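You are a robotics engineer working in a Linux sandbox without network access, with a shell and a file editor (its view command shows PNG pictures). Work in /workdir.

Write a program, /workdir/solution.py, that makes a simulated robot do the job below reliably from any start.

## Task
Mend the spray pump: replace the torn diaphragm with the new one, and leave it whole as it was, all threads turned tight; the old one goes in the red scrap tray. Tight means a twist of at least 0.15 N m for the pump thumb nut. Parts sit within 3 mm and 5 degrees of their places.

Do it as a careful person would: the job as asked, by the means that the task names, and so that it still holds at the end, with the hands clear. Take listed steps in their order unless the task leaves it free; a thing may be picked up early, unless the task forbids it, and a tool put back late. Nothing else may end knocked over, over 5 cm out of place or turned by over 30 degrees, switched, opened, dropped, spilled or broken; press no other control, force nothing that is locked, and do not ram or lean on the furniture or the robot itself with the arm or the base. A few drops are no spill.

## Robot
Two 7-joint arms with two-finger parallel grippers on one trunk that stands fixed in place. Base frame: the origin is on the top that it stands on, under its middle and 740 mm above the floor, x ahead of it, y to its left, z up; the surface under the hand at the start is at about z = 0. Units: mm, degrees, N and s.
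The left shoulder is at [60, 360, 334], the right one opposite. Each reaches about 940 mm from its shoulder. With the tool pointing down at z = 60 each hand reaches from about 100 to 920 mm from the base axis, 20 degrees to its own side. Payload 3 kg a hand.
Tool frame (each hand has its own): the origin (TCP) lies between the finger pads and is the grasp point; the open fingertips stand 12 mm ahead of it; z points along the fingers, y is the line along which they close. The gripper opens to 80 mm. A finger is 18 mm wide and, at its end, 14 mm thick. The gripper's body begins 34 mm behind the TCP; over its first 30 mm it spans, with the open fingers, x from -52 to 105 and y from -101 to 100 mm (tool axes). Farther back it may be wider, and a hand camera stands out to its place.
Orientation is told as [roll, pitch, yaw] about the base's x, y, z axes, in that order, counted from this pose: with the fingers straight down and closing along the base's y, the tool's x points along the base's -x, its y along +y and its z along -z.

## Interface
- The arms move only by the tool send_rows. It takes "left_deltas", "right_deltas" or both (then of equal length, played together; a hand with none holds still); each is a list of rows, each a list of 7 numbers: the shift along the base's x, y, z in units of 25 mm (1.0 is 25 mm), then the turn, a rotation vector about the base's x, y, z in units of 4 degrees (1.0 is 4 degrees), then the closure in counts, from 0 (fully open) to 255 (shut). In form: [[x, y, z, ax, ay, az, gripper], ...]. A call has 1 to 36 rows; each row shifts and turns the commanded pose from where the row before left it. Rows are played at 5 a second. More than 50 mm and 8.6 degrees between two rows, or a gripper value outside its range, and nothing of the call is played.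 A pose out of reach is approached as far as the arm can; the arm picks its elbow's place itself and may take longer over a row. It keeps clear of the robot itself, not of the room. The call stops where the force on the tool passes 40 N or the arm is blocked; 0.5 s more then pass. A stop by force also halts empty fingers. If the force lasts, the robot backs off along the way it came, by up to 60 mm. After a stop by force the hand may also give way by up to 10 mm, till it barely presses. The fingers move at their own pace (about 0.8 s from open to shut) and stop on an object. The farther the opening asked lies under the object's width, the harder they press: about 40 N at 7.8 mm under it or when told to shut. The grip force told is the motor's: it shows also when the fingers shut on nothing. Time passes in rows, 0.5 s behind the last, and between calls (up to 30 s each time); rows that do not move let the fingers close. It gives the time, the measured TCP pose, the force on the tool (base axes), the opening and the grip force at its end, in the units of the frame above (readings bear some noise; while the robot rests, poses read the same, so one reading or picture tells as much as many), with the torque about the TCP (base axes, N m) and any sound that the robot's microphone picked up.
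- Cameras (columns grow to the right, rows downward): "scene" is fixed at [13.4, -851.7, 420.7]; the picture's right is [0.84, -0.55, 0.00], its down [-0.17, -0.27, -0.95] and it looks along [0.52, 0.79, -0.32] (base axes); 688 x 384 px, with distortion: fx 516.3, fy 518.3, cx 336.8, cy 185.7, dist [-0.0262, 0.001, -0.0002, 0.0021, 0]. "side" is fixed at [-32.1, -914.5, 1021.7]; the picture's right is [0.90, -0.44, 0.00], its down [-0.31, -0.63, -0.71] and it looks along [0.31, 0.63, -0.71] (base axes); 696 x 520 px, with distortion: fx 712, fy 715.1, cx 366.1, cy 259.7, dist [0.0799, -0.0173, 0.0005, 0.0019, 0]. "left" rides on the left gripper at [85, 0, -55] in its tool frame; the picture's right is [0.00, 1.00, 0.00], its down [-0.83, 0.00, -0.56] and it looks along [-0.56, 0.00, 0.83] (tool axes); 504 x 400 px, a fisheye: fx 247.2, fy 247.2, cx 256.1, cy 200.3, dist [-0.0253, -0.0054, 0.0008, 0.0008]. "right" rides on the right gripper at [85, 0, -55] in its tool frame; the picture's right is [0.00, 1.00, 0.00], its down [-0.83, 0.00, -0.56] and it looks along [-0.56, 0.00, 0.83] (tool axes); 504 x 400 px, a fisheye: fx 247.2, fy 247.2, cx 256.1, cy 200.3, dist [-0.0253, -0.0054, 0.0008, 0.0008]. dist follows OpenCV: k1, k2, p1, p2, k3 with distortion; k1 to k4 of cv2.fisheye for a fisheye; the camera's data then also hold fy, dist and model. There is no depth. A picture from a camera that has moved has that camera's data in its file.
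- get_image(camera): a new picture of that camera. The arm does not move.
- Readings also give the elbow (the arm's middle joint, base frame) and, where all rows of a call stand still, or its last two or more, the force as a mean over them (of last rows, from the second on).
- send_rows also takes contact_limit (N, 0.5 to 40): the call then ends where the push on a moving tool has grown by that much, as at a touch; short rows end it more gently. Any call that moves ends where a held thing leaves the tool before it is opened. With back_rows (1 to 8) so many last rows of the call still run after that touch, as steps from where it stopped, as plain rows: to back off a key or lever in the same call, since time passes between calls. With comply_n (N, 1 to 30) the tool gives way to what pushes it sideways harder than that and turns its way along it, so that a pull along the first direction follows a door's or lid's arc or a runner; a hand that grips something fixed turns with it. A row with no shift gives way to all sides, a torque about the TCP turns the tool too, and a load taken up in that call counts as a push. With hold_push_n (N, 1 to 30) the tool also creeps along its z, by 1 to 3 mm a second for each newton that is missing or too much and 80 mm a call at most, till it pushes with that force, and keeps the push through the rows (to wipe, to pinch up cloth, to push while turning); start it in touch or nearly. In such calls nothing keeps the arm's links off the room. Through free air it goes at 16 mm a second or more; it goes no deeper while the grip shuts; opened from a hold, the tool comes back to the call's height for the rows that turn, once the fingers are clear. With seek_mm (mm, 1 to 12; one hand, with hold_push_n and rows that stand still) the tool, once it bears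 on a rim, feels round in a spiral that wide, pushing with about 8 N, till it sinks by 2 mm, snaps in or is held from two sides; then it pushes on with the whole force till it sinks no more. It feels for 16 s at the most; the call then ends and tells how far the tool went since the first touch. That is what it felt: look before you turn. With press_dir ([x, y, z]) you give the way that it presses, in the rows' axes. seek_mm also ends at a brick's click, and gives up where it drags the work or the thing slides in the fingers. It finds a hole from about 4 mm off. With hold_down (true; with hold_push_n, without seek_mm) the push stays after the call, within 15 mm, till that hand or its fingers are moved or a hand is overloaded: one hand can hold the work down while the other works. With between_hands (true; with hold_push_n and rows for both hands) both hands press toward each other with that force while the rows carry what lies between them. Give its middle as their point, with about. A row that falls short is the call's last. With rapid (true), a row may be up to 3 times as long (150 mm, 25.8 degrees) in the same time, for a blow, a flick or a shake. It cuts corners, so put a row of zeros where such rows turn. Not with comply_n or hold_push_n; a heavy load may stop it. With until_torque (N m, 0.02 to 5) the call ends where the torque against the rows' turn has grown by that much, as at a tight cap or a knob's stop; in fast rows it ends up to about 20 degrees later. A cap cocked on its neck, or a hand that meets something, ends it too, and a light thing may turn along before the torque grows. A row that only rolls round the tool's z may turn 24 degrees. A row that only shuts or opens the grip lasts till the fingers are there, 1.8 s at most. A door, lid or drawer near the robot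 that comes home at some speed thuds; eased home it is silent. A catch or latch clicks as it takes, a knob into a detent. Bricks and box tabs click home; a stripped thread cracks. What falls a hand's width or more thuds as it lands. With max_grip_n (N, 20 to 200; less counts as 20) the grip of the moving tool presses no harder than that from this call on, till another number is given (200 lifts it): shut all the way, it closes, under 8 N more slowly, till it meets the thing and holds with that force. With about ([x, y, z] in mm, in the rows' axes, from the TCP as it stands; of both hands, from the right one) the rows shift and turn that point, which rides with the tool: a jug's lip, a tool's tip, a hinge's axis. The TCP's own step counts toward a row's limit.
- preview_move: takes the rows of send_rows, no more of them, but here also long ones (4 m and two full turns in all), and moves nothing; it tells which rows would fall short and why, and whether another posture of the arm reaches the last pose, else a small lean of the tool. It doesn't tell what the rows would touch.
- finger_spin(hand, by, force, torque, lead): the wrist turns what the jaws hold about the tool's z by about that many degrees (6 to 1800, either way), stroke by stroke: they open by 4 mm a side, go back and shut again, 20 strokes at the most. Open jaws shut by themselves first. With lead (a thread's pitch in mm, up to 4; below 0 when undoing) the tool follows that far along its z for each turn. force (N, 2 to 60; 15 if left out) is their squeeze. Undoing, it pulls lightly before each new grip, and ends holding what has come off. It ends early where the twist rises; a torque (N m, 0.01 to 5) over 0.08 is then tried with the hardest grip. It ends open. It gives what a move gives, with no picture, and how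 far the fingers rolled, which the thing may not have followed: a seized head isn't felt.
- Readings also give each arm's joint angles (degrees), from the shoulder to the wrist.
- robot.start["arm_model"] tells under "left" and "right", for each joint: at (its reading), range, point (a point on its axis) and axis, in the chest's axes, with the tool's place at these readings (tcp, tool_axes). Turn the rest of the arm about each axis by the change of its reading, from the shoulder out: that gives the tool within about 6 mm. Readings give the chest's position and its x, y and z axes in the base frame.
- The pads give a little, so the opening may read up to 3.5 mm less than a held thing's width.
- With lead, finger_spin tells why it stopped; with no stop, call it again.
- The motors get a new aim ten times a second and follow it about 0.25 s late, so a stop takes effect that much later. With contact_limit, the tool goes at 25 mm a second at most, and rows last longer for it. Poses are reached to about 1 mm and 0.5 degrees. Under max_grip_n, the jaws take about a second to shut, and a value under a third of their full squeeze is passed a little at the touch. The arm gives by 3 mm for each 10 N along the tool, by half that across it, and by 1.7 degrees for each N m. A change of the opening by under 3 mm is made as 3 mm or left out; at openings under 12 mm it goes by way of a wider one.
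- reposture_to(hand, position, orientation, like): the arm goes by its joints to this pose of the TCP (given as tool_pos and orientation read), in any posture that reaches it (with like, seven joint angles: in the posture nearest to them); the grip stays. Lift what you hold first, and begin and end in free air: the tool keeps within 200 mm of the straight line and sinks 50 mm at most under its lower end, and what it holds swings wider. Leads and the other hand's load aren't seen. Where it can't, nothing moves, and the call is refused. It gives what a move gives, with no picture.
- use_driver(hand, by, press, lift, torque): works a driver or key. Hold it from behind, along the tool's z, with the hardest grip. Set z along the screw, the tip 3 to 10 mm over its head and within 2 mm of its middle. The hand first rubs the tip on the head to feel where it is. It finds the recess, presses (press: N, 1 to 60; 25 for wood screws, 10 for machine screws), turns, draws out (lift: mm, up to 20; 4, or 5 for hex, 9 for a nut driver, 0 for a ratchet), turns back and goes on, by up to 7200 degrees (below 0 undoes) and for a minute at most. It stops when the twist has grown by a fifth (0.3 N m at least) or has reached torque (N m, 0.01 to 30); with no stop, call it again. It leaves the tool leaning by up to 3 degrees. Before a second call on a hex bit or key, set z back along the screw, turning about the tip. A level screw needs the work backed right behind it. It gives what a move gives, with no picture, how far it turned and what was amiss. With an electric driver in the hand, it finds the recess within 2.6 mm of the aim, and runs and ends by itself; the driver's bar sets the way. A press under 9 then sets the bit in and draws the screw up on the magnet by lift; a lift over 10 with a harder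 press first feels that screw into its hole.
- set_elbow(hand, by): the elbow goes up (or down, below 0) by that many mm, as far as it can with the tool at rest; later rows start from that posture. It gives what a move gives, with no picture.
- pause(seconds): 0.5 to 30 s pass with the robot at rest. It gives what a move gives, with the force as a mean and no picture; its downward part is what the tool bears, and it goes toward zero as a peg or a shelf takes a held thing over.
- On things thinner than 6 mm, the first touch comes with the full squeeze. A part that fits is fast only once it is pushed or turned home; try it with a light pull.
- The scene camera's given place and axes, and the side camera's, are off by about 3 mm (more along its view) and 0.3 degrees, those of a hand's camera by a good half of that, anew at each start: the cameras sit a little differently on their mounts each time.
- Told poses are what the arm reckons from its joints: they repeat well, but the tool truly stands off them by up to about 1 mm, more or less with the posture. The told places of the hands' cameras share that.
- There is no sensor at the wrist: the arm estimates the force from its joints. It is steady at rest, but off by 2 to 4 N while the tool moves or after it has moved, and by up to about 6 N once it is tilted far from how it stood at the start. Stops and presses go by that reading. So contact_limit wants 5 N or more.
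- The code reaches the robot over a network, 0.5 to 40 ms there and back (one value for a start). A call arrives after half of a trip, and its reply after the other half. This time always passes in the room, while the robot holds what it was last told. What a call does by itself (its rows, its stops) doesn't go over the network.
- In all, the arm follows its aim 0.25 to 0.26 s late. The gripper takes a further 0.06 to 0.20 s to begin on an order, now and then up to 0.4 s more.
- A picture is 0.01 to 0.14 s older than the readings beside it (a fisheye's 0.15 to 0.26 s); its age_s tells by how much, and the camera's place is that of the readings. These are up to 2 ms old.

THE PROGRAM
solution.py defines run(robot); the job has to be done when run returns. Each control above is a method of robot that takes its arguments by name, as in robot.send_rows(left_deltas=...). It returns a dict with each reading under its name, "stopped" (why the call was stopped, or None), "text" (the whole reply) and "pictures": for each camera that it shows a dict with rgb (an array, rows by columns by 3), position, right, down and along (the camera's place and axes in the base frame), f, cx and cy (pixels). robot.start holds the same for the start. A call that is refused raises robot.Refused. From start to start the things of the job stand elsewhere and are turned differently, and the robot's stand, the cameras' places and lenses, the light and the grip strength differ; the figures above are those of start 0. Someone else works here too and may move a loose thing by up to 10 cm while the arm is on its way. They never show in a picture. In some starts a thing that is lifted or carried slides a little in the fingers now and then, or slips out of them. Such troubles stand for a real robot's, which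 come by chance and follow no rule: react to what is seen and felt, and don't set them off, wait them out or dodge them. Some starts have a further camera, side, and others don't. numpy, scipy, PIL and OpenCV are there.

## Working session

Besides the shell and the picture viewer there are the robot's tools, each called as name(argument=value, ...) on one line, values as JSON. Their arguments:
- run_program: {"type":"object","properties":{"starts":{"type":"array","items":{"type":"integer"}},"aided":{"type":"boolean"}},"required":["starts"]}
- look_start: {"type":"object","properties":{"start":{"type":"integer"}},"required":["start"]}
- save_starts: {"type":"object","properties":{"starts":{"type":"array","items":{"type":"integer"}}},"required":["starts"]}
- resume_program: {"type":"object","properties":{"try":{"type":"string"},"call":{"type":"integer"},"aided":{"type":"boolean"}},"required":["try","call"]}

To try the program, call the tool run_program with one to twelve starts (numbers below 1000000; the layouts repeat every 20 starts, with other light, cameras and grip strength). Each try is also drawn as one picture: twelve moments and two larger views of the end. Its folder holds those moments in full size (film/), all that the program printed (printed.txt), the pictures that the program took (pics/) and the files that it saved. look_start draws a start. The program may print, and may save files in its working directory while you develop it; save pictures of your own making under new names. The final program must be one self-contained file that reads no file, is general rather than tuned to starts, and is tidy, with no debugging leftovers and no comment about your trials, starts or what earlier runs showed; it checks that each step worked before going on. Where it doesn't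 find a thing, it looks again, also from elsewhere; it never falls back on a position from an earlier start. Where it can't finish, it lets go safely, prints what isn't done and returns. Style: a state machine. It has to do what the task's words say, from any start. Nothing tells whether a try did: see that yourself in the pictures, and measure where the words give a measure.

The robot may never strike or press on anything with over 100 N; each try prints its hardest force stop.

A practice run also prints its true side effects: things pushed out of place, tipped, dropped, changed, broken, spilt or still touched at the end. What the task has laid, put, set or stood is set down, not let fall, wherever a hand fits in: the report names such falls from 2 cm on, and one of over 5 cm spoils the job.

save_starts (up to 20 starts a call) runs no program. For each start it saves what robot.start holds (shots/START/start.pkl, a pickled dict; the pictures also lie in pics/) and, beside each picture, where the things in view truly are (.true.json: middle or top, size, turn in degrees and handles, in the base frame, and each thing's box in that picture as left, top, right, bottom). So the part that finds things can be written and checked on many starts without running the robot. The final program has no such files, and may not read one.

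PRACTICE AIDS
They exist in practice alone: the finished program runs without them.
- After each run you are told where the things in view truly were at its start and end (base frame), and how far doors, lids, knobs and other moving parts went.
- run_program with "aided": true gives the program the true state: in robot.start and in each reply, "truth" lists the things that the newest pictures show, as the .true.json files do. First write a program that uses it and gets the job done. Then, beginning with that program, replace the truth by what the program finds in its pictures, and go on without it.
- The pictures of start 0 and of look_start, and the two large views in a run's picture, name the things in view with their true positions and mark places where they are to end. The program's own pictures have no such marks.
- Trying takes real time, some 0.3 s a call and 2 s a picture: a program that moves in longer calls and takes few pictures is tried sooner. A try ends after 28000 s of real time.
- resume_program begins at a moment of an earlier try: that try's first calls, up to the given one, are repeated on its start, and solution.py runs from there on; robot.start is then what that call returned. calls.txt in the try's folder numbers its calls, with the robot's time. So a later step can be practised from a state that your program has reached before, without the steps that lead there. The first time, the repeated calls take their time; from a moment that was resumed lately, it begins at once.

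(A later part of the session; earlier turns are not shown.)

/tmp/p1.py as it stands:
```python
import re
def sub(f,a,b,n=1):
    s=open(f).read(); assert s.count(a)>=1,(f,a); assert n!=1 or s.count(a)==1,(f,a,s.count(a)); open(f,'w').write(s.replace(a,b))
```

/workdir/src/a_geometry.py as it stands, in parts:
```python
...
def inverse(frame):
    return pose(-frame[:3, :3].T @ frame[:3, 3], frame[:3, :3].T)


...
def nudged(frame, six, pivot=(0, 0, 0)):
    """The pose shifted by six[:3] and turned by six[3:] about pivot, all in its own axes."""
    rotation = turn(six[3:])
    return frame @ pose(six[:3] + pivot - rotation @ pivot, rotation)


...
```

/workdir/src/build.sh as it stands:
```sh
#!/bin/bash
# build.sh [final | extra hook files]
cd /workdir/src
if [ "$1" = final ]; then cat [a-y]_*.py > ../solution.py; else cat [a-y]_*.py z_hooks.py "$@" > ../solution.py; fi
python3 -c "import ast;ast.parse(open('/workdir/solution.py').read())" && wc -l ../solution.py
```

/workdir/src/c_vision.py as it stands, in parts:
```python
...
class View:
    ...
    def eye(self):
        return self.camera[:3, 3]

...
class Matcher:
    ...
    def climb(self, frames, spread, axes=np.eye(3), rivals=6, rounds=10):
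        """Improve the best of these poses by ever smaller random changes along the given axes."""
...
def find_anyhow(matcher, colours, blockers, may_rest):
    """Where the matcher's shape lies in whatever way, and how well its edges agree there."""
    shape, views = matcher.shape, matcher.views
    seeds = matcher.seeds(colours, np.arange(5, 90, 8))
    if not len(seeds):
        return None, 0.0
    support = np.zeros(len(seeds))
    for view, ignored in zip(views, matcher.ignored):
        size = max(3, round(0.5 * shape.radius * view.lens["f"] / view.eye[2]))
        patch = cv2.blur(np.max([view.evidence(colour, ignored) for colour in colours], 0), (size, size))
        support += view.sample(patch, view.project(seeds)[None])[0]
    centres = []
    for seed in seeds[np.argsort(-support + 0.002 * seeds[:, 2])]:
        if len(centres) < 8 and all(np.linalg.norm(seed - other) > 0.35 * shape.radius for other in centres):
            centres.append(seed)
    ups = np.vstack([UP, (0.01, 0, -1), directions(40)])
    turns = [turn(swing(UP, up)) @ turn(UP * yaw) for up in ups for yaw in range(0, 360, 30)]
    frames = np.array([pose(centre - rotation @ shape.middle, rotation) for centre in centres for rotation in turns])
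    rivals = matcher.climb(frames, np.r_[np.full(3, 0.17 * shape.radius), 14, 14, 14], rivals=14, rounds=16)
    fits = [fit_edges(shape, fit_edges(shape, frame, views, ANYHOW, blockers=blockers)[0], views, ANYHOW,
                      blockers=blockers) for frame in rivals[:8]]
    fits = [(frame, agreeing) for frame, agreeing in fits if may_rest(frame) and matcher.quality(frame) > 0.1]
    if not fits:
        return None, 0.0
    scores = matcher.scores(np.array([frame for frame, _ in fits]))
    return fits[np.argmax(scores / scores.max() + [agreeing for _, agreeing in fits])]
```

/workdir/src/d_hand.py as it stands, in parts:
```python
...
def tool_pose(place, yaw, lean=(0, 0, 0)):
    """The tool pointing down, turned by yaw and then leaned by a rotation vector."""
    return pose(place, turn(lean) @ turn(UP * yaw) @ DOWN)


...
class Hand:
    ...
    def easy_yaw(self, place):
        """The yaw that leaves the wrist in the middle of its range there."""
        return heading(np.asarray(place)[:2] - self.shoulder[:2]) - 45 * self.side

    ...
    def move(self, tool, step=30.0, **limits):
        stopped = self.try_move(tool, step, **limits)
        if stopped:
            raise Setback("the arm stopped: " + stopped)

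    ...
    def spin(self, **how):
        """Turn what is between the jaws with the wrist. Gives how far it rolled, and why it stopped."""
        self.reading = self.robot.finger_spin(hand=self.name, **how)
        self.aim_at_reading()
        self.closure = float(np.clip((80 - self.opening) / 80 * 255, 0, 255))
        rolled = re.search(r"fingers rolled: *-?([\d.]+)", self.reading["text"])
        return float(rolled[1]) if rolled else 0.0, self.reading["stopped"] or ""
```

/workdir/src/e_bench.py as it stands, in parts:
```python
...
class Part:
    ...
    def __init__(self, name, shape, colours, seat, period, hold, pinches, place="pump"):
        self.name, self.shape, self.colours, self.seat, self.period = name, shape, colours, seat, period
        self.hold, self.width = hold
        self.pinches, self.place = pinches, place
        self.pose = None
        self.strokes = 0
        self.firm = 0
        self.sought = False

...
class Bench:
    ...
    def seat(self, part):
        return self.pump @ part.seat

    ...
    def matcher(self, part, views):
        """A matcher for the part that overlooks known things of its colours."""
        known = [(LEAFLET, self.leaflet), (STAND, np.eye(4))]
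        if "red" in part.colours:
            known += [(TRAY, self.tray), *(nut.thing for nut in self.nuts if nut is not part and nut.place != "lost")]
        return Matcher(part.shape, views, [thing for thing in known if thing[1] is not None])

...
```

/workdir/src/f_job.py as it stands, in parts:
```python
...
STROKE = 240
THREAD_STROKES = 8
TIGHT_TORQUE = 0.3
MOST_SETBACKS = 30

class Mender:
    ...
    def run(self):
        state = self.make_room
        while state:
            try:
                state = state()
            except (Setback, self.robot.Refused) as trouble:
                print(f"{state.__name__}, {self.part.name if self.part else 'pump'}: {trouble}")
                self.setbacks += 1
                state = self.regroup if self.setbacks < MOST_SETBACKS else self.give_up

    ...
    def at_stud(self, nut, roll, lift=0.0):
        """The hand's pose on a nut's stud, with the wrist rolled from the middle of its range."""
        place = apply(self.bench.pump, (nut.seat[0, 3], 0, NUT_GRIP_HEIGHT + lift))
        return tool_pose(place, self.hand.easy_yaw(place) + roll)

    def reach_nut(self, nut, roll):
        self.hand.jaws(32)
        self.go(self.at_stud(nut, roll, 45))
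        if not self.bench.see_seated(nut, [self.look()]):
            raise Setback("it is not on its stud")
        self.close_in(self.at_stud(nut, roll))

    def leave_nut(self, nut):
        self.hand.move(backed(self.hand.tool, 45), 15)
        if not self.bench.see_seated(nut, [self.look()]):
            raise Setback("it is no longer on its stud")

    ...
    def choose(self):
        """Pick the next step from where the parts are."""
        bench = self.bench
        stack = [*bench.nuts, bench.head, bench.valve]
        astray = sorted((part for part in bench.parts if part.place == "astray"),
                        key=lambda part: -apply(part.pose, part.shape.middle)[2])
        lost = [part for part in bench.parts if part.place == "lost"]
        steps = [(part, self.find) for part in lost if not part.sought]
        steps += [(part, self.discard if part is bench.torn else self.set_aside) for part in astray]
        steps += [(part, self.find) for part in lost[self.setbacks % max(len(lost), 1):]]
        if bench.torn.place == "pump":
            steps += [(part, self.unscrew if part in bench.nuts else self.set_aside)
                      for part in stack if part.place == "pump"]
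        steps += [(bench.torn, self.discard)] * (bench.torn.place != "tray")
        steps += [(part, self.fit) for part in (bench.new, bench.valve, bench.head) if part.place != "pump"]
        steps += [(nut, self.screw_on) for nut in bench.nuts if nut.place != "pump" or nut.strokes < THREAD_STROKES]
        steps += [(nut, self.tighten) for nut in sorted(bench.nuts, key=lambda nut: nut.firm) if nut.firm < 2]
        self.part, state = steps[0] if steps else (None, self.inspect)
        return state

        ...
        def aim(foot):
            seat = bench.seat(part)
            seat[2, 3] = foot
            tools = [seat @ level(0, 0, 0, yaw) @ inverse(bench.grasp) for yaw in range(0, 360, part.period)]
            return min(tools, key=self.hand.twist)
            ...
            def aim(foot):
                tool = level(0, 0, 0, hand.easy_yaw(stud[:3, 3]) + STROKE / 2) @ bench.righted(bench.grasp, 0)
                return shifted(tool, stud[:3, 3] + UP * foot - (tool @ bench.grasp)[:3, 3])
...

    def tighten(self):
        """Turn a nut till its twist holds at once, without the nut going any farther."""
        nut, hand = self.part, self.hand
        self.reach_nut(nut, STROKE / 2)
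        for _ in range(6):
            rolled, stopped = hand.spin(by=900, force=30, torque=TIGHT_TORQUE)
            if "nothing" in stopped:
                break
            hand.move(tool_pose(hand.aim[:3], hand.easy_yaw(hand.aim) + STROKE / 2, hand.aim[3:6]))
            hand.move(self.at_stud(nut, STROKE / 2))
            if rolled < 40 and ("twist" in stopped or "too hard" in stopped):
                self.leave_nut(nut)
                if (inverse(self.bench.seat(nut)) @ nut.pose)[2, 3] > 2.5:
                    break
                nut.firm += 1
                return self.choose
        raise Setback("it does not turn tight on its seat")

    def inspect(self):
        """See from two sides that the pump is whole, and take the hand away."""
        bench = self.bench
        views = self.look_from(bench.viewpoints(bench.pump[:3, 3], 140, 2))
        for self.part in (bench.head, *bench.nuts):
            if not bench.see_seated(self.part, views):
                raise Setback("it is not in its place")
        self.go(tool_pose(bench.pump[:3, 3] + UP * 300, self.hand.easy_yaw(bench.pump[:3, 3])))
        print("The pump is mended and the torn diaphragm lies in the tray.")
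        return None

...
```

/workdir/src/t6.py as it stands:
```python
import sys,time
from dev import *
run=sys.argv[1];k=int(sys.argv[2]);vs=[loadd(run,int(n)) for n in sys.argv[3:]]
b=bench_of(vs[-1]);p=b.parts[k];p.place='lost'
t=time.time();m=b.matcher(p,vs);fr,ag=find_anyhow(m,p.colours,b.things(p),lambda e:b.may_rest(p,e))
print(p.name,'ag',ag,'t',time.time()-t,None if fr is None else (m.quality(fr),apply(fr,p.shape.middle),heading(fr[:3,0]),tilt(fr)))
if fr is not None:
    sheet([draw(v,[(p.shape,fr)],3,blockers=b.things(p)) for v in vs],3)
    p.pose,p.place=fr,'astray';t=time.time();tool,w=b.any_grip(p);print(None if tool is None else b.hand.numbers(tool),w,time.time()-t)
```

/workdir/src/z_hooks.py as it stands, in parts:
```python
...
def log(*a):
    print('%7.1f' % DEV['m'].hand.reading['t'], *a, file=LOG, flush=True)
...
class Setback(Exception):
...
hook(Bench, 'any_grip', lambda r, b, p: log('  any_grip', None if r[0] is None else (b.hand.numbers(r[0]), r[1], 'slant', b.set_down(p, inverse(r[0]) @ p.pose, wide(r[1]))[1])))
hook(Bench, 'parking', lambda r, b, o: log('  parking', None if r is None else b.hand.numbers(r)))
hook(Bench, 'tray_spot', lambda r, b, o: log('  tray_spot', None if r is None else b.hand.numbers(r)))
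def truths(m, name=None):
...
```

```bash
cd /workdir/src; cat > /tmp/e3.py <<'EOF'
exec(open('/tmp/p1.py').read())
sub('c_vision.py','''    rivals = matcher.climb(frames, np.r_[np.full(3, 0.17 * shape.radius), 14, 14, 14], rivals=14, rounds=16)
''','''    spread = np.r_[np.full(3, 0.17 * shape.radius), 14, 14, 14]
    rivals = matcher.climb(frames, spread, rivals=14, rounds=16)
    flipped = [nudged(frame, np.r_[0, 0, 0, 180 * axis], shape.middle) for frame in rivals[:5] for axis in np.eye(3)]
    rivals = matcher.climb(np.array([*rivals, *flipped]), spread / 2, rivals=20)
''')
sub('z_hooks.py',"lambda r, b, o: log('  parking'","lambda r, b, *o: log('  parking'")
sub('z_hooks.py',"lambda r, b, o: log('  tray_spot'","lambda r, b, *o: log('  tray_spot'")
EOF
python3 /tmp/e3.py; python3 t6.py 015_start1 3 42 43 44; python3 t6.py 015_start1 3 57 58 59 60 61 62;python3 t6.py 015_start1 3 24 25 26; ./build.sh; sed -n 1,40p t5.py
```

```text
valve plate ag 0.9840116279069767 t 1.3422291278839111 (np.float64(0.6115643719248722), array([311.62, -95.18,  57.34]), np.float64(-118.8070640274002), np.float64(8.265428518773588))
[ 310.86  -94.77   63.28   -3.98   -7.24    0.   -118.79] 54 0.16515803337097168
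valve plate ag 0.9003952569169961 t 2.6542015075683594 (np.float64(0.48034185344352687), array([311.71, -95.2 ,  57.92]), np.float64(-118.53814033697165), np.float64(8.321317364722574))
[ 310.95  -94.79   63.86   -3.98   -7.3     0.   -118.6 ] 54 0.1670989990234375
valve plate ag 0.9796511627906976 t 1.4022836685180664 (np.float64(0.6014676058583446), array([311.66, -95.2 ,  57.54]), np.float64(-118.78399518213854), np.float64(8.447311139115769))
[ 310.89  -94.78   63.47   -4.07   -7.4     0.   -118.77] 54 0.1780681610107422
1668 ../solution.py
from dev import *
import json,time
class Fake:
    class Refused(Exception): pass
    def __init__(s,st): s.start=st
    def preview_move(s,**k): return dict(text='every row is in reach')
ims=[]
for n in range(20):
    T={}
    for f in glob.glob('/workdir/shots/%d/pics/*.true.json'%n):
        d=json.load(open(f));d=d if isinstance(d,list) else d.get('things',d)
        for t in d: T.setdefault(t['name'],t)
    g=lambda k:level(*T[k].get('centre',T[k].get('top'))[:2],0,T[k]['yaw'])
    h=Hand(Fake(pickle.load(open('/workdir/shots/%d/start.pkl'%n,'rb'))),'left');b=Bench(h)
    b.pump,b.tray,b.leaflet=g('valve plate'),g('red scrap tray'),g('pump leaflet');b.new.pose,b.new.place=g('new diaphragm'),'table'
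    for p in b.parts[:-1]: p.pose=b.seat(p)
    h.aim=h.numbers(tool_pose(b.pump[:3,3]+UP*150,-90));t0=time.time();out=[len(b.viewpoints(b.pump[:3,3],140,5))]
    for p in b.parts[:5]:
        tool=b.usual_grip(p) if p not in b.nuts else tool_pose(apply(p.pose,p.hold),0)
        if tool is None: out.append('NOGRIP '+p.name);tool=tool_pose(apply(p.pose,p.hold),-90)
        b.held,b.grasp,p.place=p,inverse(tool)@p.pose,'hand'
        goal=b.parking(wide(p.width)) if p is not b.torn else b.tray_spot(wide(p.width))
        if goal is None: out.append('NONE');continue
        p.pose,p.place,b.held=goal@b.grasp,'table' if p is not b.torn else 'tray',None
    out.append(h.numbers(goal)[3:6].round())
    out+=[''.join('y' if b.usual_grip(p) is not None else 'N' for p in (b.new,b.valve,b.head,*b.nuts))]
    if b.usual_grip(b.new) is None: r=b.any_grip(b.new);out.append(None if r[0] is None else h.numbers(r[0]).round())
    print(n,out,'%.1fs'%(time.time()-t0))
    im=np.full((300,470,3),200,np.uint8)
    for sh,F in [(STAND,np.eye(4))]+b.things():
        for pr in sh.solids:
            q=apply(F,pr.corners());cv2.fillConvexPoly(im,cv2.convexHull(np.c_[235-q[:,1]/2.1,300-q[:,0]/2.1].astype(np.int32)),dict(red=(0,0,255),black=(30,30,30),white=(255,255,255),blue=(255,100,0),brown=(0,70,120),paper=(180,230,230)).get(pr.colour,(130,110,100)))
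    cv2.putText(im,str(n),(5,20),0,0.7,(0,0,0));ims.append(im)
sheet(ims,4)
```

run_program(starts=[1,3], aided=true)

```text
start 1: the program ran to its end; ended at 946 s after 585 calls; force stops 0; side effects: none; picture: runs/021_start1/film.png
truly, at the start (base frame, mm): new diaphragm middle [283.0, -249.0, 7.0], turned -80.0 degrees; valve plate middle [330.0, -100.0, 51.0], turned -90.0 degrees; pump head middle [337.0, -100.0, 67.0], turned -90.0 degrees; pump thumb nut middle [330.0, -62.0, 76.0], turned -90.0 degrees; pump thumb nut middle [330.0, -138.0, 76.0], turned -90.0 degrees; torn diaphragm middle [330.0, -100.0, 48.0], turned -90.0 degrees; red scrap tray top [350.0, 280.0, 4.0], turned -90.0 degrees; pump leaflet middle [615.0, -119.0, 133.0], turned -103.0 degrees; scrap tray middle [350.0, 280.0, 11.0], turned -90.0 degrees
truly, at the end (base frame, mm): new diaphragm middle [330.0, -100.0, 48.0], turned -90.0 degrees; valve plate middle [330.0, -101.0, 51.0], turned -90.0 degrees; pump head middle [337.0, -101.0, 67.0], turned -90.0 degrees; pump thumb nut middle [330.0, -62.0, 76.0], turned -9.0 degrees; pump thumb nut middle [330.0, -138.0, 76.0], turned 107.0 degrees; torn diaphragm middle [350.0, 280.0, 11.0], turned -90.0 degrees; red scrap tray top [350.0, 280.0, 4.0], turned -90.0 degrees; pump leaflet middle [615.0, -119.0, 133.0], turned -103.0 degrees
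fit, pump head: the fingers met something on the way in
The pump is mended and the torn diaphragm lies in the tray.

start 3: the program ran to its end; ended at 827 s after 631 calls; force stops 0; side effects: none; picture: runs/021_start3/film.png
truly, at the start (base frame, mm): new diaphragm middle [250.0, -388.0, 7.0], turned 64.0 degrees; valve plate middle [230.0, -150.0, 51.0], turned -90.0 degrees; pump head middle [237.0, -150.0, 67.0], turned -90.0 degrees; pump thumb nut middle [230.0, -112.0, 76.0], turned -90.0 degrees; pump thumb nut middle [230.0, -188.0, 76.0], turned -90.0 degrees; torn diaphragm middle [230.0, -150.0, 48.0], turned -90.0 degrees; red scrap tray top [250.0, 230.0, 4.0], turned -90.0 degrees; pump leaflet middle [477.0, -38.0, 133.0], turned -95.0 degrees
truly, at the end (base frame, mm): new diaphragm middle [230.0, -150.0, 48.0], turned 90.0 degrees; valve plate middle [230.0, -151.0, 51.0], turned -90.0 degrees; pump head middle [237.0, -151.0, 67.0], turned -90.0 degrees; pump thumb nut middle [230.0, -112.0, 76.0], turned 97.0 degrees; pump thumb nut middle [230.0, -188.0, 76.0], turned -159.0 degrees; torn diaphragm middle [264.0, 230.0, 11.0], turned -89.0 degrees; red scrap tray top [251.0, 229.0, 4.0], turned -90.0 degrees; pump leaflet middle [477.0, -38.0, 133.0], turned -95.0 degrees
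The pump is mended and the torn diaphragm lies in the tray.
```

```bash
cd /workdir/runs; sed -n '/== fit pump head/,$p' 021_start1/log.txt | cut -c1-170 | grep -v "touch 9 False\|touch 20 False\|touch 18 False"; echo; grep "grip force\|spin\|  grip \|pump \[.*mount\|tray\|touch 6" 021_start3/log.txt | cut -c1-170
```

```text
  389.3 == fit pump head table
  393.7   #39 see_unmoved pump head True ag 0.97 table [263.6  65.3  -0.1] yaw -90.1 tilt 0.0
  398.4   touch 9 True [264.3  38.1  17.9] short 3.9 F [-0.9, -0.2, 2.8]
  398.4 !! SETBACK the fingers met something on the way in
  398.4 == regroup pump head table
  404.7 == find pump head lost
  417.7   #42 see_unmoved thumb nut True ag 0.90 table [224.9 -39.6   0.2] yaw -150.6 tilt 0.0
  417.7   #42 see_seated pump head False ag 0.47 lost [ 0.4  0.1 -2.6 -0.6  3.7 -0.9]
  417.7   #42 see_level pump head True ag 0.98 table [339.2  51.4   0.4] yaw -90.1 tilt 0.1
  417.7   #42 see_anyhow pump head True ag 0.98 table [339.2  51.4   0.4] yaw -90.1 tilt 0.1
  440.6   #47 see_seated pump head False ag 0.49 lost [ 0.3 -0.1 -2.3 -0.1  3.7  0.2]
  440.6   #47 see_level pump head True ag 0.97 table [339.2  51.4   0.3] yaw -90.1 tilt 0.1
  440.6   #47 see_anyhow pump head True ag 0.97 table [339.2  51.4   0.3] yaw -90.1 tilt 0.1
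  440.6 == fit pump head table
  450.3   #48 see_unmoved pump head True ag 0.98 table [339.2  51.5   0. ] yaw -90.2 tilt 0.1
  456.1   #49 see_unmoved pump head True ag 0.95 table [339.4  51.9   0. ] yaw -90.2 tilt 0.1
  460.2   #50 grasp True ag 0.92 [27.6 -0.1 14. ] up [  0.2  -0.  -57.3] yaw -0.1 op 53.2
  465.6   #51 grasp True ag 0.82 [27.6 -0.1 14. ] up [  0.1  -0.  -57.3] yaw -0.1 op 53.2
  469.9   touch 6 True [ 330.4 -128.1   70.9] short 2.7 F [0.7, 1.9, 3.2]
  475.2   #52 see_seated pump head True ag 0.79 pump [ 1.   0.3 -0.3 -0.1  0.1 -0.1]
  475.2 == screw_on thumb nut table
  480.7   #53 see_unmoved thumb nut True ag 0.90 table [ 224.7 -115.1   -0.2] yaw 118.2 tilt 0.0
  486.5   #54 see_unmoved thumb nut True ag 0.91 table [ 224.6 -115.3   -0. ] yaw 117.1 tilt 0.0
  490.3   #55 grasp True ag 0.89 [ 0.4  0.  24.1] up [  0.4  -0.2 -57.3] yaw -143.4 op 19.8
  495.2   #56 grasp True ag 0.88 [ 0.7  0.1 24. ] up [ -0.   -0.4 -57.3] yaw -143.6 op 19.8
  498.3   touch 6 True [330.2 -61.7  91.9] short 3.4 F [-0.5, -2.0, 3.5]
  563.1   #57 see_seated thumb nut True ag 0.91 pump [-0.2  0.2  0.1  0.3  0.  -0.2]
  563.1 == screw_on thumb nut table
  571.0   #58 see_unmoved thumb nut True ag 0.91 table [225.  -40.1  -0.2] yaw -150.9 tilt 0.0
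  576.8   #59 see_unmoved thumb nut True ag 0.92 table [225.  -39.9   0.1] yaw -150.2 tilt 0.0
  580.6   #60 grasp True ag 0.91 [ 1.  -0.1 23.8] up [  0.9   0.2 -57.3] yaw 97.8 op 20.7
  586.5   #61 grasp True ag 0.77 [ 1.4 -0.1 23.7] up [ -0.    0.1 -57.3] yaw 98.1 op 20.7
  589.5   touch 6 True [ 330.8 -137.8   92.5] short 4.3 F [0.3, -1.4, 3.1]
  654.4   #62 see_seated thumb nut True ag 0.86 pump [-0.   0.   0.1  0.1  0.1  0.2]
  654.4 == tighten thumb nut pump
  663.8   #63 see_seated thumb nut True ag 0.89 pump [ 0.5  0.5 -0.2  0.4 -0.4 -0.3]
  685.2   spin (277.0, 'the twist at the wrist rose to the torque asked for')
  685.2   grip 0.1 nuts [1.0, 53.0]
  704.1   spin (56.0, 'the twist at the wrist rose to the torque asked for')
  704.1   grip 0.1 nuts [-3.0, 53.0]
  717.8   spin (2.0, 'the twist at the wrist rose to the torque asked for')
  717.8   grip 0.0 nuts [-8.0, 53.0]
  721.4   #64 see_seated thumb nut True ag 0.83 pump [-0.1  0.1 -0.8 -0.5  0.5  0.2]
  721.4 == tighten thumb nut pump
  725.2   #65 see_seated thumb nut True ag 0.88 pump [0.3 0.  1.  0.6 0.2 0. ]
  754.1   spin (304.0, 'the twist at the wrist rose to the torque asked for')
  754.1   grip 0.0 nuts [-8.0, 120.0]
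  768.9   spin (2.0, 'the twist at the wrist rose to the torque asked for')
  768.9   grip 0.0 nuts [-8.0, 115.0]
  772.6   #66 see_seated thumb nut True ag 0.87 pump [ 0.5 -0.2  0.3  0.6  0.1  0.1]
  772.6 == tighten thumb nut pump
  776.5   #67 see_seated thumb nut True ag 0.83 pump [ 0.4 -0.  -0.3  0.2 -0.3  0.2]
  791.3   spin (2.0, 'the twist at the wrist rose to the torque asked for')
  791.3   grip 0.0 nuts [-9.0, 115.0]
  795.0   #68 see_seated thumb nut True ag 0.84 pump [ 0.4  0.1 -0.7 -0.4  0.1  0. ]
  795.0 == tighten thumb nut pump
  798.8   #69 see_seated thumb nut True ag 0.89 pump [ 0.2 -0.3  0.5  0.6 -0.3  0.1]
  838.3   spin (326.0, 'the twist at the wrist rose to the torque asked for')
  838.3   grip 0.1 nuts [-9.0, 110.0]
  913.8   spin (528.0, 'the twist at the wrist rose to the torque asked for')
  913.8   grip 0.1 nuts [-9.0, 107.0]
  929.2   spin (21.0, 'the twist at the wrist rose to the torque asked for')
  929.2   grip 0.1 nuts [-9.0, 107.0]
  932.9   #70 see_seated thumb nut True ag 0.85 pump [0.1 0.1 0.  0.7 0.2 0.1]
  932.9 == inspect  
  941.2   #72 see_seated pump head True ag 0.89 pump [ 1.1  0.3  0.  -0.1  0.1 -0.1]
  941.2   #72 see_seated thumb nut True ag 0.86 pump [ 0.3  0.2 -0.1  0.2 -0.4  0.1]
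  941.2   #72 see_seated thumb nut True ag 0.84 pump [ 0.2  0.1 -0.3  0.   0.5 -0.3]

   12.2   pump [ 232.3 -150.2   -1.9] yaw -90.1 tilt 0.3 tray [252.7 230.8  -0.6] yaw 90.1 tilt 0.1 leaf [477.6 -39.4   1.1] yaw -95.0 tilt 2.7
   27.7   pump [ 229.5 -149.9   -0. ] yaw -90.2 tilt 0.0 ag 0.91 mount [ 87.7  -2.1 -57.3]
   36.0   grip force 37.5
  121.7   touch 6 True [184.6 -29.2  24.2] short 3.9 F [0.9, -0.4, -0.2]
  220.8   touch 6 True [ 124.1 -164.7   23.8] short 4.2 F [0.3, -0.4, -1.4]
  249.9   touch 6 True [283.6 -13.2  14.2] short 4.4 F [-0.5, 0.2, -0.9]
  283.3   touch 6 True [169.3  59.6  15.2] short 5.1 F [0.8, -1.5, -0.6]
  302.6   tray_spot [269.5 210.3  27.9   7.2   9.9  -0.  -89.7]
  309.9   #27 tray [250.2 230.5   0. ] yaw 89.9 tilt 0.0 ag 0.94
  309.9   tray_spot [268.3 227.   32.3  10.7  14.7  -0.  -90. ]
  312.5   tray_spot [268.7 227.2  32.3  10.8  15.7  -0.  -89.9]
  318.0   touch 6 False [269.  227.1  29.1] short 0.8 F [-0.9, -1.7, 1.7]
  323.0   #29 see_unmoved torn diaphragm True ag 0.79 tray [263.8 229.    4.1] yaw -88.7 tilt 0.1
  356.8   touch 6 True [ 290.1 -312.4   19.3] short 4.2 F [-1.7, -0.3, 0.6]
  385.5   touch 6 True [ 229.6 -150.1   58.5] short 2.7 F [-0.4, -1.3, 0.2]
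  417.3   touch 6 True [ 230.  -150.6   59.1] short 3.2 F [1.0, 0.9, 0.9]
  445.8   touch 6 True [ 229.6 -177.2   71.3] short 3.1 F [0.7, 0.9, -0.6]
  474.7   touch 6 True [ 230.2 -111.8   92. ] short 3.8 F [-0.6, 1.5, 0.2]
  565.2   touch 6 True [ 230.4 -187.6   91.9] short 3.8 F [-0.3, -2.5, -1.4]
  658.7   spin (278.0, 'the twist at the wrist rose to the torque asked for')
  658.7   grip 0.1 nuts [105.0, 130.0]
  674.3   spin (12.0, 'the twist at the wrist rose to the torque asked for')
  674.3   grip 0.0 nuts [102.0, 130.0]
  711.3   spin (304.0, 'the twist at the wrist rose to the torque asked for')
  711.3   grip 0.1 nuts [102.0, -155.0]
  725.8   spin (1.0, 'the twist at the wrist rose to the torque asked for')
  725.8   grip 0.1 nuts [102.0, -158.0]
  772.0   spin (341.0, 'the twist at the wrist rose to the torque asked for')
  772.0   grip 0.0 nuts [97.0, -158.0]
  787.2   spin (21.0, 'the twist at the wrist rose to the torque asked for')
  787.2   grip 0.1 nuts [97.0, -158.0]
  809.8   spin (2.0, 'the twist at the wrist rose to the torque asked for')
  809.8   grip 0.1 nuts [97.0, -159.0]
```

```bash
cd /workdir/src; cat > /tmp/e4.py <<'EOF'
exec(open('/tmp/p1.py').read())
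s=open('f_job.py').read()
a=s.index('    def tighten(self):');b=s.index('    def inspect(self):')
s=s[:a]+'''    def tighten(self):
        """Turn a nut till the twist has risen. It counts as proved once that happens again at once, or twice more."""
        nut, hand = self.part, self.hand
        self.reach_nut(nut, STROKE / 2)
        for torque in TIGHT_TORQUES:
            rolled, stopped = hand.spin(by=600, force=30, torque=torque)
            hand.move(tool_pose(hand.aim[:3], hand.easy_yaw(hand.aim) + STROKE / 2, hand.aim[3:6]))
            hand.move(self.at_stud(nut, STROKE / 2))
            if "twist" in stopped or "too hard" in stopped:
                self.leave_nut(nut)
                if (inverse(self.bench.seat(nut)) @ nut.pose)[2, 3] > 2.5:
                    break
                nut.proofs += 2 if rolled < 40 else 1
                return self.choose
        raise Setback("it does not turn tight on its seat")

'''+s[b:]
s=s.replace('TIGHT_TORQUE = 0.3\n','TIGHT_TORQUES = (0.3, 0.3, 0.3, 0.25, 0.25, 0.2)\n')
s=s.replace('sorted(bench.nuts, key=lambda nut: nut.firm) if nut.firm < 2]','sorted(bench.nuts, key=lambda nut: nut.proofs) if nut.proofs < 3]').replace('nut.firm','nut.proofs')
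open('f_job.py','w').write(s)
sub('e_bench.py','self.firm = 0','self.proofs = 0')
sub('f_job.py','except (Setback, self.robot.Refused) as trouble:','except (Setback, self.robot.Refused) as trouble:')
EOF
python3 /tmp/e4.py; ./build.sh; cat > /workdir/sumlog.sh <<'EOF'
#!/bin/bash
for d in /workdir/runs/$1_start*; do echo "--- $(basename $d)"; grep -h "!!\|any_grip\|see_anyhow\|grip force\|grasp False" $d/log.txt | cut -c1-${2:-150} | head -${3:-14}; grep -h "spin" $d/log.txt | sed 's/.*spin (\([0-9]*\).0, .\(.\{0,14\}\).*/\1 \2/; s/the twist at t//' | tr '\n' ','; echo; done
EOF
chmod +x /workdir/sumlog.sh
```

```text
1666 ../solution.py
```

run_program(starts=[2,4,8,12,13,14,16,18], aided=true)

```text
start 2: the program ran to its end; ended at 939 s after 583 calls; force stops 0; side effects: none; picture: runs/022_start2/film.png
truly, at the start (base frame, mm): new diaphragm middle [213.0, -217.0, 7.0], turned 85.0 degrees; valve plate middle [330.0, 0.0, 51.0], turned -90.0 degrees; pump head middle [337.0, 0.0, 67.0], turned -90.0 degrees; pump thumb nut middle [330.0, 38.0, 76.0], turned -90.0 degrees; pump thumb nut middle [330.0, -38.0, 76.0], turned -90.0 degrees; torn diaphragm middle [330.0, 0.0, 48.0], turned -90.0 degrees; red scrap tray top [350.0, 380.0, 4.0], turned -90.0 degrees; pump leaflet middle [697.0, 55.0, 133.0], turned -86.0 degrees; scrap tray middle [350.0, 380.0, 11.0], turned -90.0 degrees
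truly, at the end (base frame, mm): new diaphragm middle [330.0, 0.0, 48.0], turned 90.0 degrees; valve plate middle [330.0, 0.0, 51.0], turned -90.0 degrees; pump head middle [336.0, 0.0, 67.0], turned -90.0 degrees; pump thumb nut middle [330.0, 38.0, 76.0], turned 168.0 degrees; pump thumb nut middle [330.0, -38.0, 76.0], turned 38.0 degrees; torn diaphragm middle [365.0, 379.0, 11.0], turned -90.0 degrees; red scrap tray top [350.0, 380.0, 4.0], turned -90.0 degrees; pump leaflet middle [697.0, 55.0, 133.0], turned -86.0 degrees
fit, pump head: it slipped out of the fingers
The pump is mended and the torn diaphragm lies in the tray.

start 4: the program ran to its end; ended at 948 s after 533 calls; force stops 0; side effects: none; picture: runs/022_start4/film.png
truly, at the start (base frame, mm): new diaphragm middle [317.0, -338.0, 7.0], turned 128.0 degrees; valve plate middle [280.0, -150.0, 51.0], turned -90.0 degrees; pump head middle [286.0, -150.0, 67.0], turned -90.0 degrees; pump thumb nut middle [280.0, -112.0, 76.0], turned -90.0 degrees; pump thumb nut middle [280.0, -188.0, 76.0], turned -90.0 degrees; torn diaphragm middle [280.0, -150.0, 48.0], turned -90.0 degrees; red scrap tray top [300.0, 230.0, 4.0], turned -90.0 degrees; pump leaflet middle [535.0, -223.0, 133.0], turned -88.0 degrees
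truly, at the end (base frame, mm): new diaphragm middle [280.0, -150.0, 48.0], turned 90.0 degrees; valve plate middle [280.0, -151.0, 51.0], turned -90.0 degrees; pump head middle [287.0, -151.0, 67.0], turned -90.0 degrees; pump thumb nut middle [280.0, -112.0, 76.0], turned -62.0 degrees; pump thumb nut middle [280.0, -188.0, 76.0], turned 94.0 degrees; torn diaphragm middle [315.0, 212.0, 11.0], turned -90.0 degrees; red scrap tray top [300.0, 230.0, 4.0], turned -90.0 degrees; pump leaflet middle [535.0, -223.0, 133.0], turned -88.0 degrees
The pump is mended and the torn diaphragm lies in the tray.

start 8: the program ran to its end; ended at 761 s after 541 calls; force stops 0; side effects: none; picture: runs/022_start8/film.png
truly, at the start (base frame, mm): new diaphragm middle [246.0, -440.0, 7.0], turned -169.0 degrees; valve plate middle [330.0, -200.0, 51.0], turned -90.0 degrees; pump head middle [337.0, -200.0, 67.0], turned -90.0 degrees; pump thumb nut middle [330.0, -162.0, 76.0], turned -90.0 degrees; pump thumb nut middle [330.0, -238.0, 76.0], turned -90.0 degrees; torn diaphragm middle [330.0, -200.0, 48.0], turned -90.0 degrees; red scrap tray top [350.0, 180.0, 4.0], turned -90.0 degrees; pump leaflet middle [545.0, -218.0, 133.0], turned -98.0 degrees; scrap tray middle [350.0, 180.0, 11.0], turned -90.0 degrees
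truly, at the end (base frame, mm): new diaphragm middle [331.0, -200.0, 48.0], turned -90.0 degrees; valve plate middle [330.0, -200.0, 51.0], turned -90.0 degrees; pump head middle [337.0, -200.0, 67.0], turned -90.0 degrees; pump thumb nut middle [330.0, -162.0, 76.0], turned -123.0 degrees; pump thumb nut middle [330.0, -238.0, 76.0], turned 105.0 degrees; torn diaphragm middle [351.0, 180.0, 11.0], turned -90.0 degrees; red scrap tray top [350.0, 180.0, 4.0], turned -90.0 degrees; pump leaflet middle [545.0, -218.0, 133.0], turned -98.0 degrees
The pump is mended and the torn diaphragm lies in the tray.

start 12: the program ran to its end; ended at 947 s after 648 calls; force stops 0; side effects: none; picture: runs/022_start12/film.png
truly, at the start (base frame, mm): new diaphragm middle [205.0, -279.0, 7.0], turned -120.0 degrees; valve plate middle [230.0, -100.0, 51.0], turned -90.0 degrees; pump head middle [237.0, -100.0, 67.0], turned -90.0 degrees; pump thumb nut middle [230.0, -62.0, 76.0], turned -90.0 degrees; pump thumb nut middle [230.0, -138.0, 76.0], turned -90.0 degrees; torn diaphragm middle [230.0, -100.0, 48.0], turned -90.0 degrees; red scrap tray top [250.0, 280.0, 4.0], turned -90.0 degrees; pump leaflet middle [550.0, -34.0, 133.0], turned -99.0 degrees
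truly, at the end (base frame, mm): new diaphragm middle [230.0, -100.0, 48.0], turned -90.0 degrees; valve plate middle [230.0, -101.0, 51.0], turned -90.0 degrees; pump head middle [236.0, -101.0, 67.0], turned -90.0 degrees; pump thumb nut middle [230.0, -62.0, 76.0], turned 44.0 degrees; pump thumb nut middle [230.0, -138.0, 76.0], turned 159.0 degrees; torn diaphragm middle [266.0, 279.0, 11.0], turned -89.0 degrees; red scrap tray top [253.0, 279.0, 4.0], turned -90.0 degrees; pump leaflet middle [550.0, -34.0, 133.0], turned -99.0 degrees
screw_on, thumb nut: it was moved as the hand came
The pump is mended and the torn diaphragm lies in the tray.

start 13: the program ran to its end; ended at 877 s after 632 calls; force stops 0; side effects: none; picture: runs/022_start13/film.png
truly, at the start (base frame, mm): new diaphragm middle [165.0, -236.0, 7.0], turned -114.0 degrees; valve plate middle [280.0, -150.0, 51.0], turned -90.0 degrees; pump head middle [287.0, -150.0, 67.0], turned -90.0 degrees; pump thumb nut middle [280.0, -112.0, 76.0], turned -90.0 degrees; pump thumb nut middle [280.0, -188.0, 76.0], turned -90.0 degrees; torn diaphragm middle [280.0, -150.0, 48.0], turned -90.0 degrees; red scrap tray top [300.0, 230.0, 4.0], turned -90.0 degrees; pump leaflet middle [579.0, -274.0, 133.0], turned -71.0 degrees
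truly, at the end (base frame, mm): new diaphragm middle [280.0, -150.0, 48.0], turned -90.0 degrees; valve plate middle [280.0, -150.0, 51.0], turned -90.0 degrees; pump head middle [287.0, -150.0, 67.0], turned -90.0 degrees; pump thumb nut middle [280.0, -112.0, 76.0], turned -107.0 degrees; pump thumb nut middle [280.0, -188.0, 76.0], turned 104.0 degrees; torn diaphragm middle [314.0, 212.0, 11.0], turned -90.0 degrees; red scrap tray top [300.0, 230.0, 4.0], turned -90.0 degrees; pump leaflet middle [579.0, -274.0, 133.0], turned -71.0 degrees
fit, valve plate: it was moved as the hand came
The pump is mended and the torn diaphragm lies in the tray.

start 14: the program ran to its end; ended at 914 s after 559 calls; force stops 0; side effects: none; picture: runs/022_start14/film.png
truly, at the start (base frame, mm): new diaphragm middle [273.0, -246.0, 7.0], turned -92.0 degrees; valve plate middle [230.0, -100.0, 51.0], turned -90.0 degrees; pump head middle [237.0, -100.0, 67.0], turned -90.0 degrees; pump thumb nut middle [230.0, -62.0, 76.0], turned -90.0 degrees; pump thumb nut middle [230.0, -138.0, 76.0], turned -90.0 degrees; torn diaphragm middle [230.0, -100.0, 48.0], turned -90.0 degrees; red scrap tray top [250.0, 280.0, 4.0], turned -90.0 degrees; pump leaflet middle [481.0, 0.0, 133.0], turned -101.0 degrees
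truly, at the end (base frame, mm): new diaphragm middle [230.0, -100.0, 48.0], turned -90.0 degrees; valve plate middle [229.0, -100.0, 51.0], turned -90.0 degrees; pump head middle [237.0, -101.0, 67.0], turned -90.0 degrees; pump thumb nut middle [230.0, -62.0, 76.0], turned -143.0 degrees; pump thumb nut middle [230.0, -138.0, 76.0], turned 95.0 degrees; torn diaphragm middle [265.0, 279.0, 11.0], turned -89.0 degrees; red scrap tray top [252.0, 279.0, 4.0], turned -90.0 degrees; pump leaflet middle [481.0, 0.0, 133.0], turned -101.0 degrees
fit, valve plate: it slipped out of the fingers
The pump is mended and the torn diaphragm lies in the tray.

start 16: the program ran to its end; ended at 727 s after 512 calls; force stops 0; side effects: none; picture: runs/022_start16/film.png
truly, at the start (base frame, mm): new diaphragm middle [402.0, -250.0, 7.0], turned -148.0 degrees; valve plate middle [280.0, -150.0, 51.0], turned -90.0 degrees; pump head middle [287.0, -150.0, 67.0], turned -90.0 degrees; pump thumb nut middle [280.0, -112.0, 76.0], turned -90.0 degrees; pump thumb nut middle [280.0, -188.0, 76.0], turned -90.0 degrees; torn diaphragm middle [280.0, -150.0, 48.0], turned -90.0 degrees; red scrap tray top [300.0, 230.0, 4.0], turned -90.0 degrees; pump leaflet middle [588.0, -193.0, 133.0], turned -92.0 degrees
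truly, at the end (base frame, mm): new diaphragm middle [280.0, -150.0, 48.0], turned -90.0 degrees; valve plate middle [280.0, -151.0, 51.0], turned -90.0 degrees; pump head middle [287.0, -151.0, 67.0], turned -90.0 degrees; pump thumb nut middle [280.0, -112.0, 76.0], turned -4.0 degrees; pump thumb nut middle [280.0, -188.0, 76.0], turned 105.0 degrees; torn diaphragm middle [314.0, 212.0, 11.0], turned -90.0 degrees; red scrap tray top [300.0, 230.0, 4.0], turned -90.0 degrees; pump leaflet middle [588.0, -193.0, 133.0], turned -92.0 degrees
The pump is mended and the torn diaphragm lies in the tray.

start 18: the program ran to its end; ended at 901 s after 755 calls; force stops 0; side effects: none; picture: runs/022_start18/film.png
truly, at the start (base frame, mm): new diaphragm middle [294.0, -244.0, 7.0], turned -70.0 degrees; valve plate middle [230.0, -100.0, 51.0], turned -90.0 degrees; pump head middle [237.0, -100.0, 67.0], turned -90.0 degrees; pump thumb nut middle [230.0, -62.0, 76.0], turned -90.0 degrees; pump thumb nut middle [230.0, -138.0, 76.0], turned -90.0 degrees; torn diaphragm middle [230.0, -100.0, 48.0], turned -90.0 degrees; red scrap tray top [250.0, 280.0, 4.0], turned -90.0 degrees; pump leaflet middle [560.0, -155.0, 133.0], turned -75.0 degrees
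truly, at the end (base frame, mm): new diaphragm middle [230.0, -100.0, 49.0], turned -90.0 degrees; valve plate middle [358.0, 63.0, 6.0], turned -90.0 degrees; pump head middle [290.0, 65.0, 10.0], turned -90.0 degrees; pump thumb nut middle [125.0, -160.0, 14.0], turned -88.0 degrees; pump thumb nut middle [185.0, 20.0, 14.0], turned -6.0 degrees; torn diaphragm middle [264.0, 279.0, 11.0], turned -89.0 degrees; red scrap tray top [251.0, 279.0, 4.0], turned -90.0 degrees; pump leaflet middle [560.0, -155.0, 133.0], turned -75.0 degrees; scrap tray middle [251.0, 279.0, 11.0], turned -90.0 degrees
fit, valve plate: it slipped out of the fingers
fit, valve plate: there is no way to take hold of it
fit, valve plate: there is no way to take hold of it
fit, valve plate: there is no way to take hold of it
fit, valve plate: there is no way to take hold of it
fit, valve plate: there is no way to take hold of it
fit, valve plate: there is no way to take hold of it
fit, valve plate: there is no way to take hold of it
fit, valve plate: there is no way to take hold of it
fit, valve plate: there is no way to take hold of it
fit, valve plate: there is no way to take hold of it
fit, valve plate: there is no way to take hold of it
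fit, valve plate: there is no way to take hold of it
fit, valve plate: there is no way to take hold of it
fit, valve plate: there is no way to take hold of it
fit, valve plate: there is no way to take hold of it
fit, valve plate: there is no way to take hold of it
fit, valve plate: there is no way to take hold of it
fit, valve plate: there is no way to take hold of it
fit, valve plate: there is no way to take hold of it
fit, valve plate: there is no way to take hold of it
fit, valve plate: there is no way to take hold of it
fit, valve plate: there is no way to take hold of it
fit, valve plate: there is no way to take hold of it
fit, valve plate: there is no way to take hold of it
fit, valve plate: there is no way to take hold of it
fit, valve plate: there is no way to take hold of it
fit, valve plate: there is no way to take hold of it
fit, valve plate: there is no way to take hold of it
fit, valve plate: there is no way to take hold of it
Not done: the thumb nut is not on the pump; the thumb nut is not on the pump; the pump head is not on the pump; the valve plate is not on the pump; a thumb nut has not been turned tight; a thumb nut has not been turned tight.
```

```bash
cd /workdir; ./sumlog.sh 022 150 6; grep -n -A22 "== fit valve" runs/022_start18/log.txt | head -30 | cut -c1-170; grep "parking\|see_unmoved" runs/022_start18/log.txt | head -14 | cut -c1-150
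```

```text
--- 022_start12
   38.6   grip force 35.8
  326.6   any_grip (array([ 202.9, -279.4,   19.9,   -8.5,    5.3,    0. , -122. ]), 14.6, 'slant', 0)
  335.3   any_grip (array([ 205.8, -277.8,   19.6,   -3.7,    3.4,    0. , -132.6]), 14.6, 'slant', 0)
  339.9   any_grip (array([ 205.8, -277.6,   19.6,   -3.8,    3.3,    0. , -131.3]), 14.6, 'slant', 0)
  474.2 !! SETBACK it was moved as the hand came
  490.9   #57 see_anyhow thumb nut True ag 0.38 astray [257.7  75.7   6. ] yaw 115.7 tilt 75.4
379 ,404 ,31 ,554 ,1 ,
--- 022_start13
   37.7   grip force 42.8
  326.6   any_grip (array([ 164.4, -235. ,   19.3,   -7.5,    6.6,    0. , -131.1]), 14.6, 'slant', 0)
  333.1   any_grip (array([ 165.3, -234.2,   19.6,   -8.7,    4.9,    0. , -119.1]), 14.6, 'slant', 0)
  337.1   any_grip (array([ 165.4, -234.1,   19.4,   -8.5,    5.3,    0. , -122.4]), 14.6, 'slant', 0)
  402.8 !! SETBACK it was moved as the hand came
  420.6   #44 see_anyhow valve plate True ag 0.98 table [438.1 -19.5   0.3] yaw -93.0 tilt 0.1
493 ,304 ,2 ,11 ,
--- 022_start14
   38.1   grip force 39.0
  375.5   !! stop stopped in row 5 (left hand): the held thing left the tool; the commanded pose is now the measured one [ 364.5 -326.    39.4]
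  375.5 !! SETBACK it slipped out of the fingers
  392.8   #38 see_anyhow valve plate True ag 0.93 table [ 365.2 -326.3    0.5] yaw -120.0 tilt 0.0
287 ,255 ,46 ,281 ,142 ,261 ,
--- 022_start16
   40.4   grip force 37.8
277 ,304 ,32 ,11 ,
--- 022_start18
   40.8   grip force 36.2
  388.2   !! stop stopped in row 6 (left hand): the held thing left the tool; the commanded pose is now the measured one [334.9  33.   95.8]
  388.2 !! SETBACK it slipped out of the fingers
  401.8   #40 see_anyhow valve plate True ag 0.95 table [358.1  62.8   0.5] yaw -90.1 tilt 0.1
  401.8   any_grip None
  401.8 !! SETBACK there is no way to take hold of it

--- 022_start2
   38.5   grip force 37.7
  410.7   !! stop stopped in row 4 (left hand): the held thing left the tool; the commanded pose is now the measured one [232.6  92.5  33.5]
  410.7 !! SETBACK it slipped out of the fingers
  427.6   #46 see_anyhow pump head True ag 0.94 table [219.2 116.1   0.4] yaw -59.9 tilt 0.1
277 ,277 ,339 ,600 '),314 ,12 ,350 ,
--- 022_start4
   39.5   grip force 36.3
353 ,420 ,600 '),2 ,326 ,600 '),485 ,
--- 022_start8
   40.1   grip force 37.9
  323.9   any_grip (array([ 247.3, -437.7,   19.2,  -13.3,    6.9,    0. , -117.4]), 14.6, 'slant', 0)
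  332.9   any_grip (array([ 247.9, -436.9,   19.1,  -13.1,    7.3,    0. , -118.6]), 14.6, 'slant', 0)
269 ,304 ,21 ,11 ,
80:  370.1 == fit valve plate table
81-  375.2   #35 see_unmoved valve plate True ag 0.97 table [395.  110.5   0.3] yaw -90.0 tilt 0.1
82-  379.8   touch 9 False [395.1 110.2  14.7] short 0.3 F [1.0, 0.8, 0.8]
83-  380.9   #36 see_unmoved valve plate True ag 0.97 table [395.  110.6   0.3] yaw -90.0 tilt 0.2
84-  384.0   touch 18 False [395.1 110.7  39.5] short 0.4 F [-0.4, 0.0, 0.3]
85-  385.0   #37 grasp True ag 1.00 [ 0.3  0.2 14.3] up [  0.4  -0.1 -57.3] yaw 0.2 op 53.1
86-  388.2   !! stop stopped in row 6 (left hand): the held thing left the tool; the commanded pose is now the measured one [334.9  33.   95.8]
87-  388.2 !! SETBACK it slipped out of the fingers
88-  388.2 == regroup valve plate lost
89-  391.4 == find valve plate lost
90-  401.8   #40 see_unmoved pump head True ag 0.94 table [283.1  65.6   0.4] yaw -90.2 tilt 0.2
91-  401.8   #40 see_seated valve plate False ag 0.35 lost [-1.7 -1.2 -0.6 -0.8  3.  -0.5]
92-  401.8   #40 see_level valve plate True ag 0.95 table [358.1  62.8   0.5] yaw -90.1 tilt 0.1
93-  401.8   #40 see_anyhow valve plate True ag 0.95 table [358.1  62.8   0.5] yaw -90.1 tilt 0.1
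94:  401.8 == fit valve plate table
95-  401.8   any_grip None
96-  401.8 !! SETBACK there is no way to take hold of it
97-  401.8 == regroup valve plate table
98-  405.2 == find valve plate lost
99-  420.6   #43 see_unmoved pump head True ag 0.97 table [283.3  65.9   0.7] yaw -90.2 tilt 0.1
100-  420.6   #43 see_seated valve plate False ag 0.46 lost [-1.3  0.3  1.5  0.6  0.2 -0.2]
101-  420.6   #43 see_level valve plate True ag 0.92 table [358.   63.1   0.9] yaw -90.0 tilt 0.0
102-  420.6   #43 see_anyhow valve plate True ag 0.92 table [358.   63.1   0.9] yaw -90.0 tilt 0.0
103:  420.6 == fit valve plate table
104-  420.6   any_grip None
105-  420.6 !! SETBACK there is no way to take hold of it
106-  420.6 == regroup valve plate table
107-  423.5 == find valve plate lost
108-  437.3   #46 see_unmoved pump head True ag 0.96 table [283.2  65.8   0.7] yaw -90.2 tilt 0.2
109-  437.3   #46 see_seated valve plate False ag 0.36 lost [-0.2 -0.9 -1.9  3.7  1.6 -0.8]
  119.7   parking [ 124.1 -161.3   23.6    0.8   -0.2    0.  -112.5]
  127.4   parking [ 124.3 -161.    23.9    0.8   -0.4    0.  -112.4]
  136.4   #11 see_unmoved thumb nut True ag 0.86 table [ 124.9 -159.4   -0.1] yaw 149.8 tilt 0.0
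  224.9   parking [ 184.7   20.    23.8    0.3   -0.1    0.  -116.2]
  232.7   parking [185.   20.   23.9   0.5   0.2  -0.  -86.4]
  235.3   parking [184.9  20.2  24.1   0.6   0.1  -0.  -86.8]
  244.3   #16 see_unmoved thumb nut True ag 0.90 table [185.2  19.8  -0.1] yaw 178.0 tilt 0.0
  257.2   parking [283.4  38.1  13.5   0.1  -0.1   0.  -90.6]
  264.0   parking [283.3  38.3  13.5   0.2   0.1  -0.  -90.8]
  272.8   #20 see_unmoved pump head True ag 0.98 table [283.2  65.4  -0.2] yaw -90.2 tilt 0.1
  285.6   parking [394.9 109.7  13.9   0.2   0.3  -0.  -90.3]
  293.7   parking [394.9 109.8  14.    0.2   0.3  -0.  -90.3]
  302.6   #24 see_unmoved valve plate True ag 1.00 table [395.3 110.5  -0. ] yaw -90.0 tilt 0.1
  337.2   #29 see_unmoved torn diaphragm True ag 0.99 tray [262.9 279.1   3.6] yaw -89.5 tilt 0.1
```

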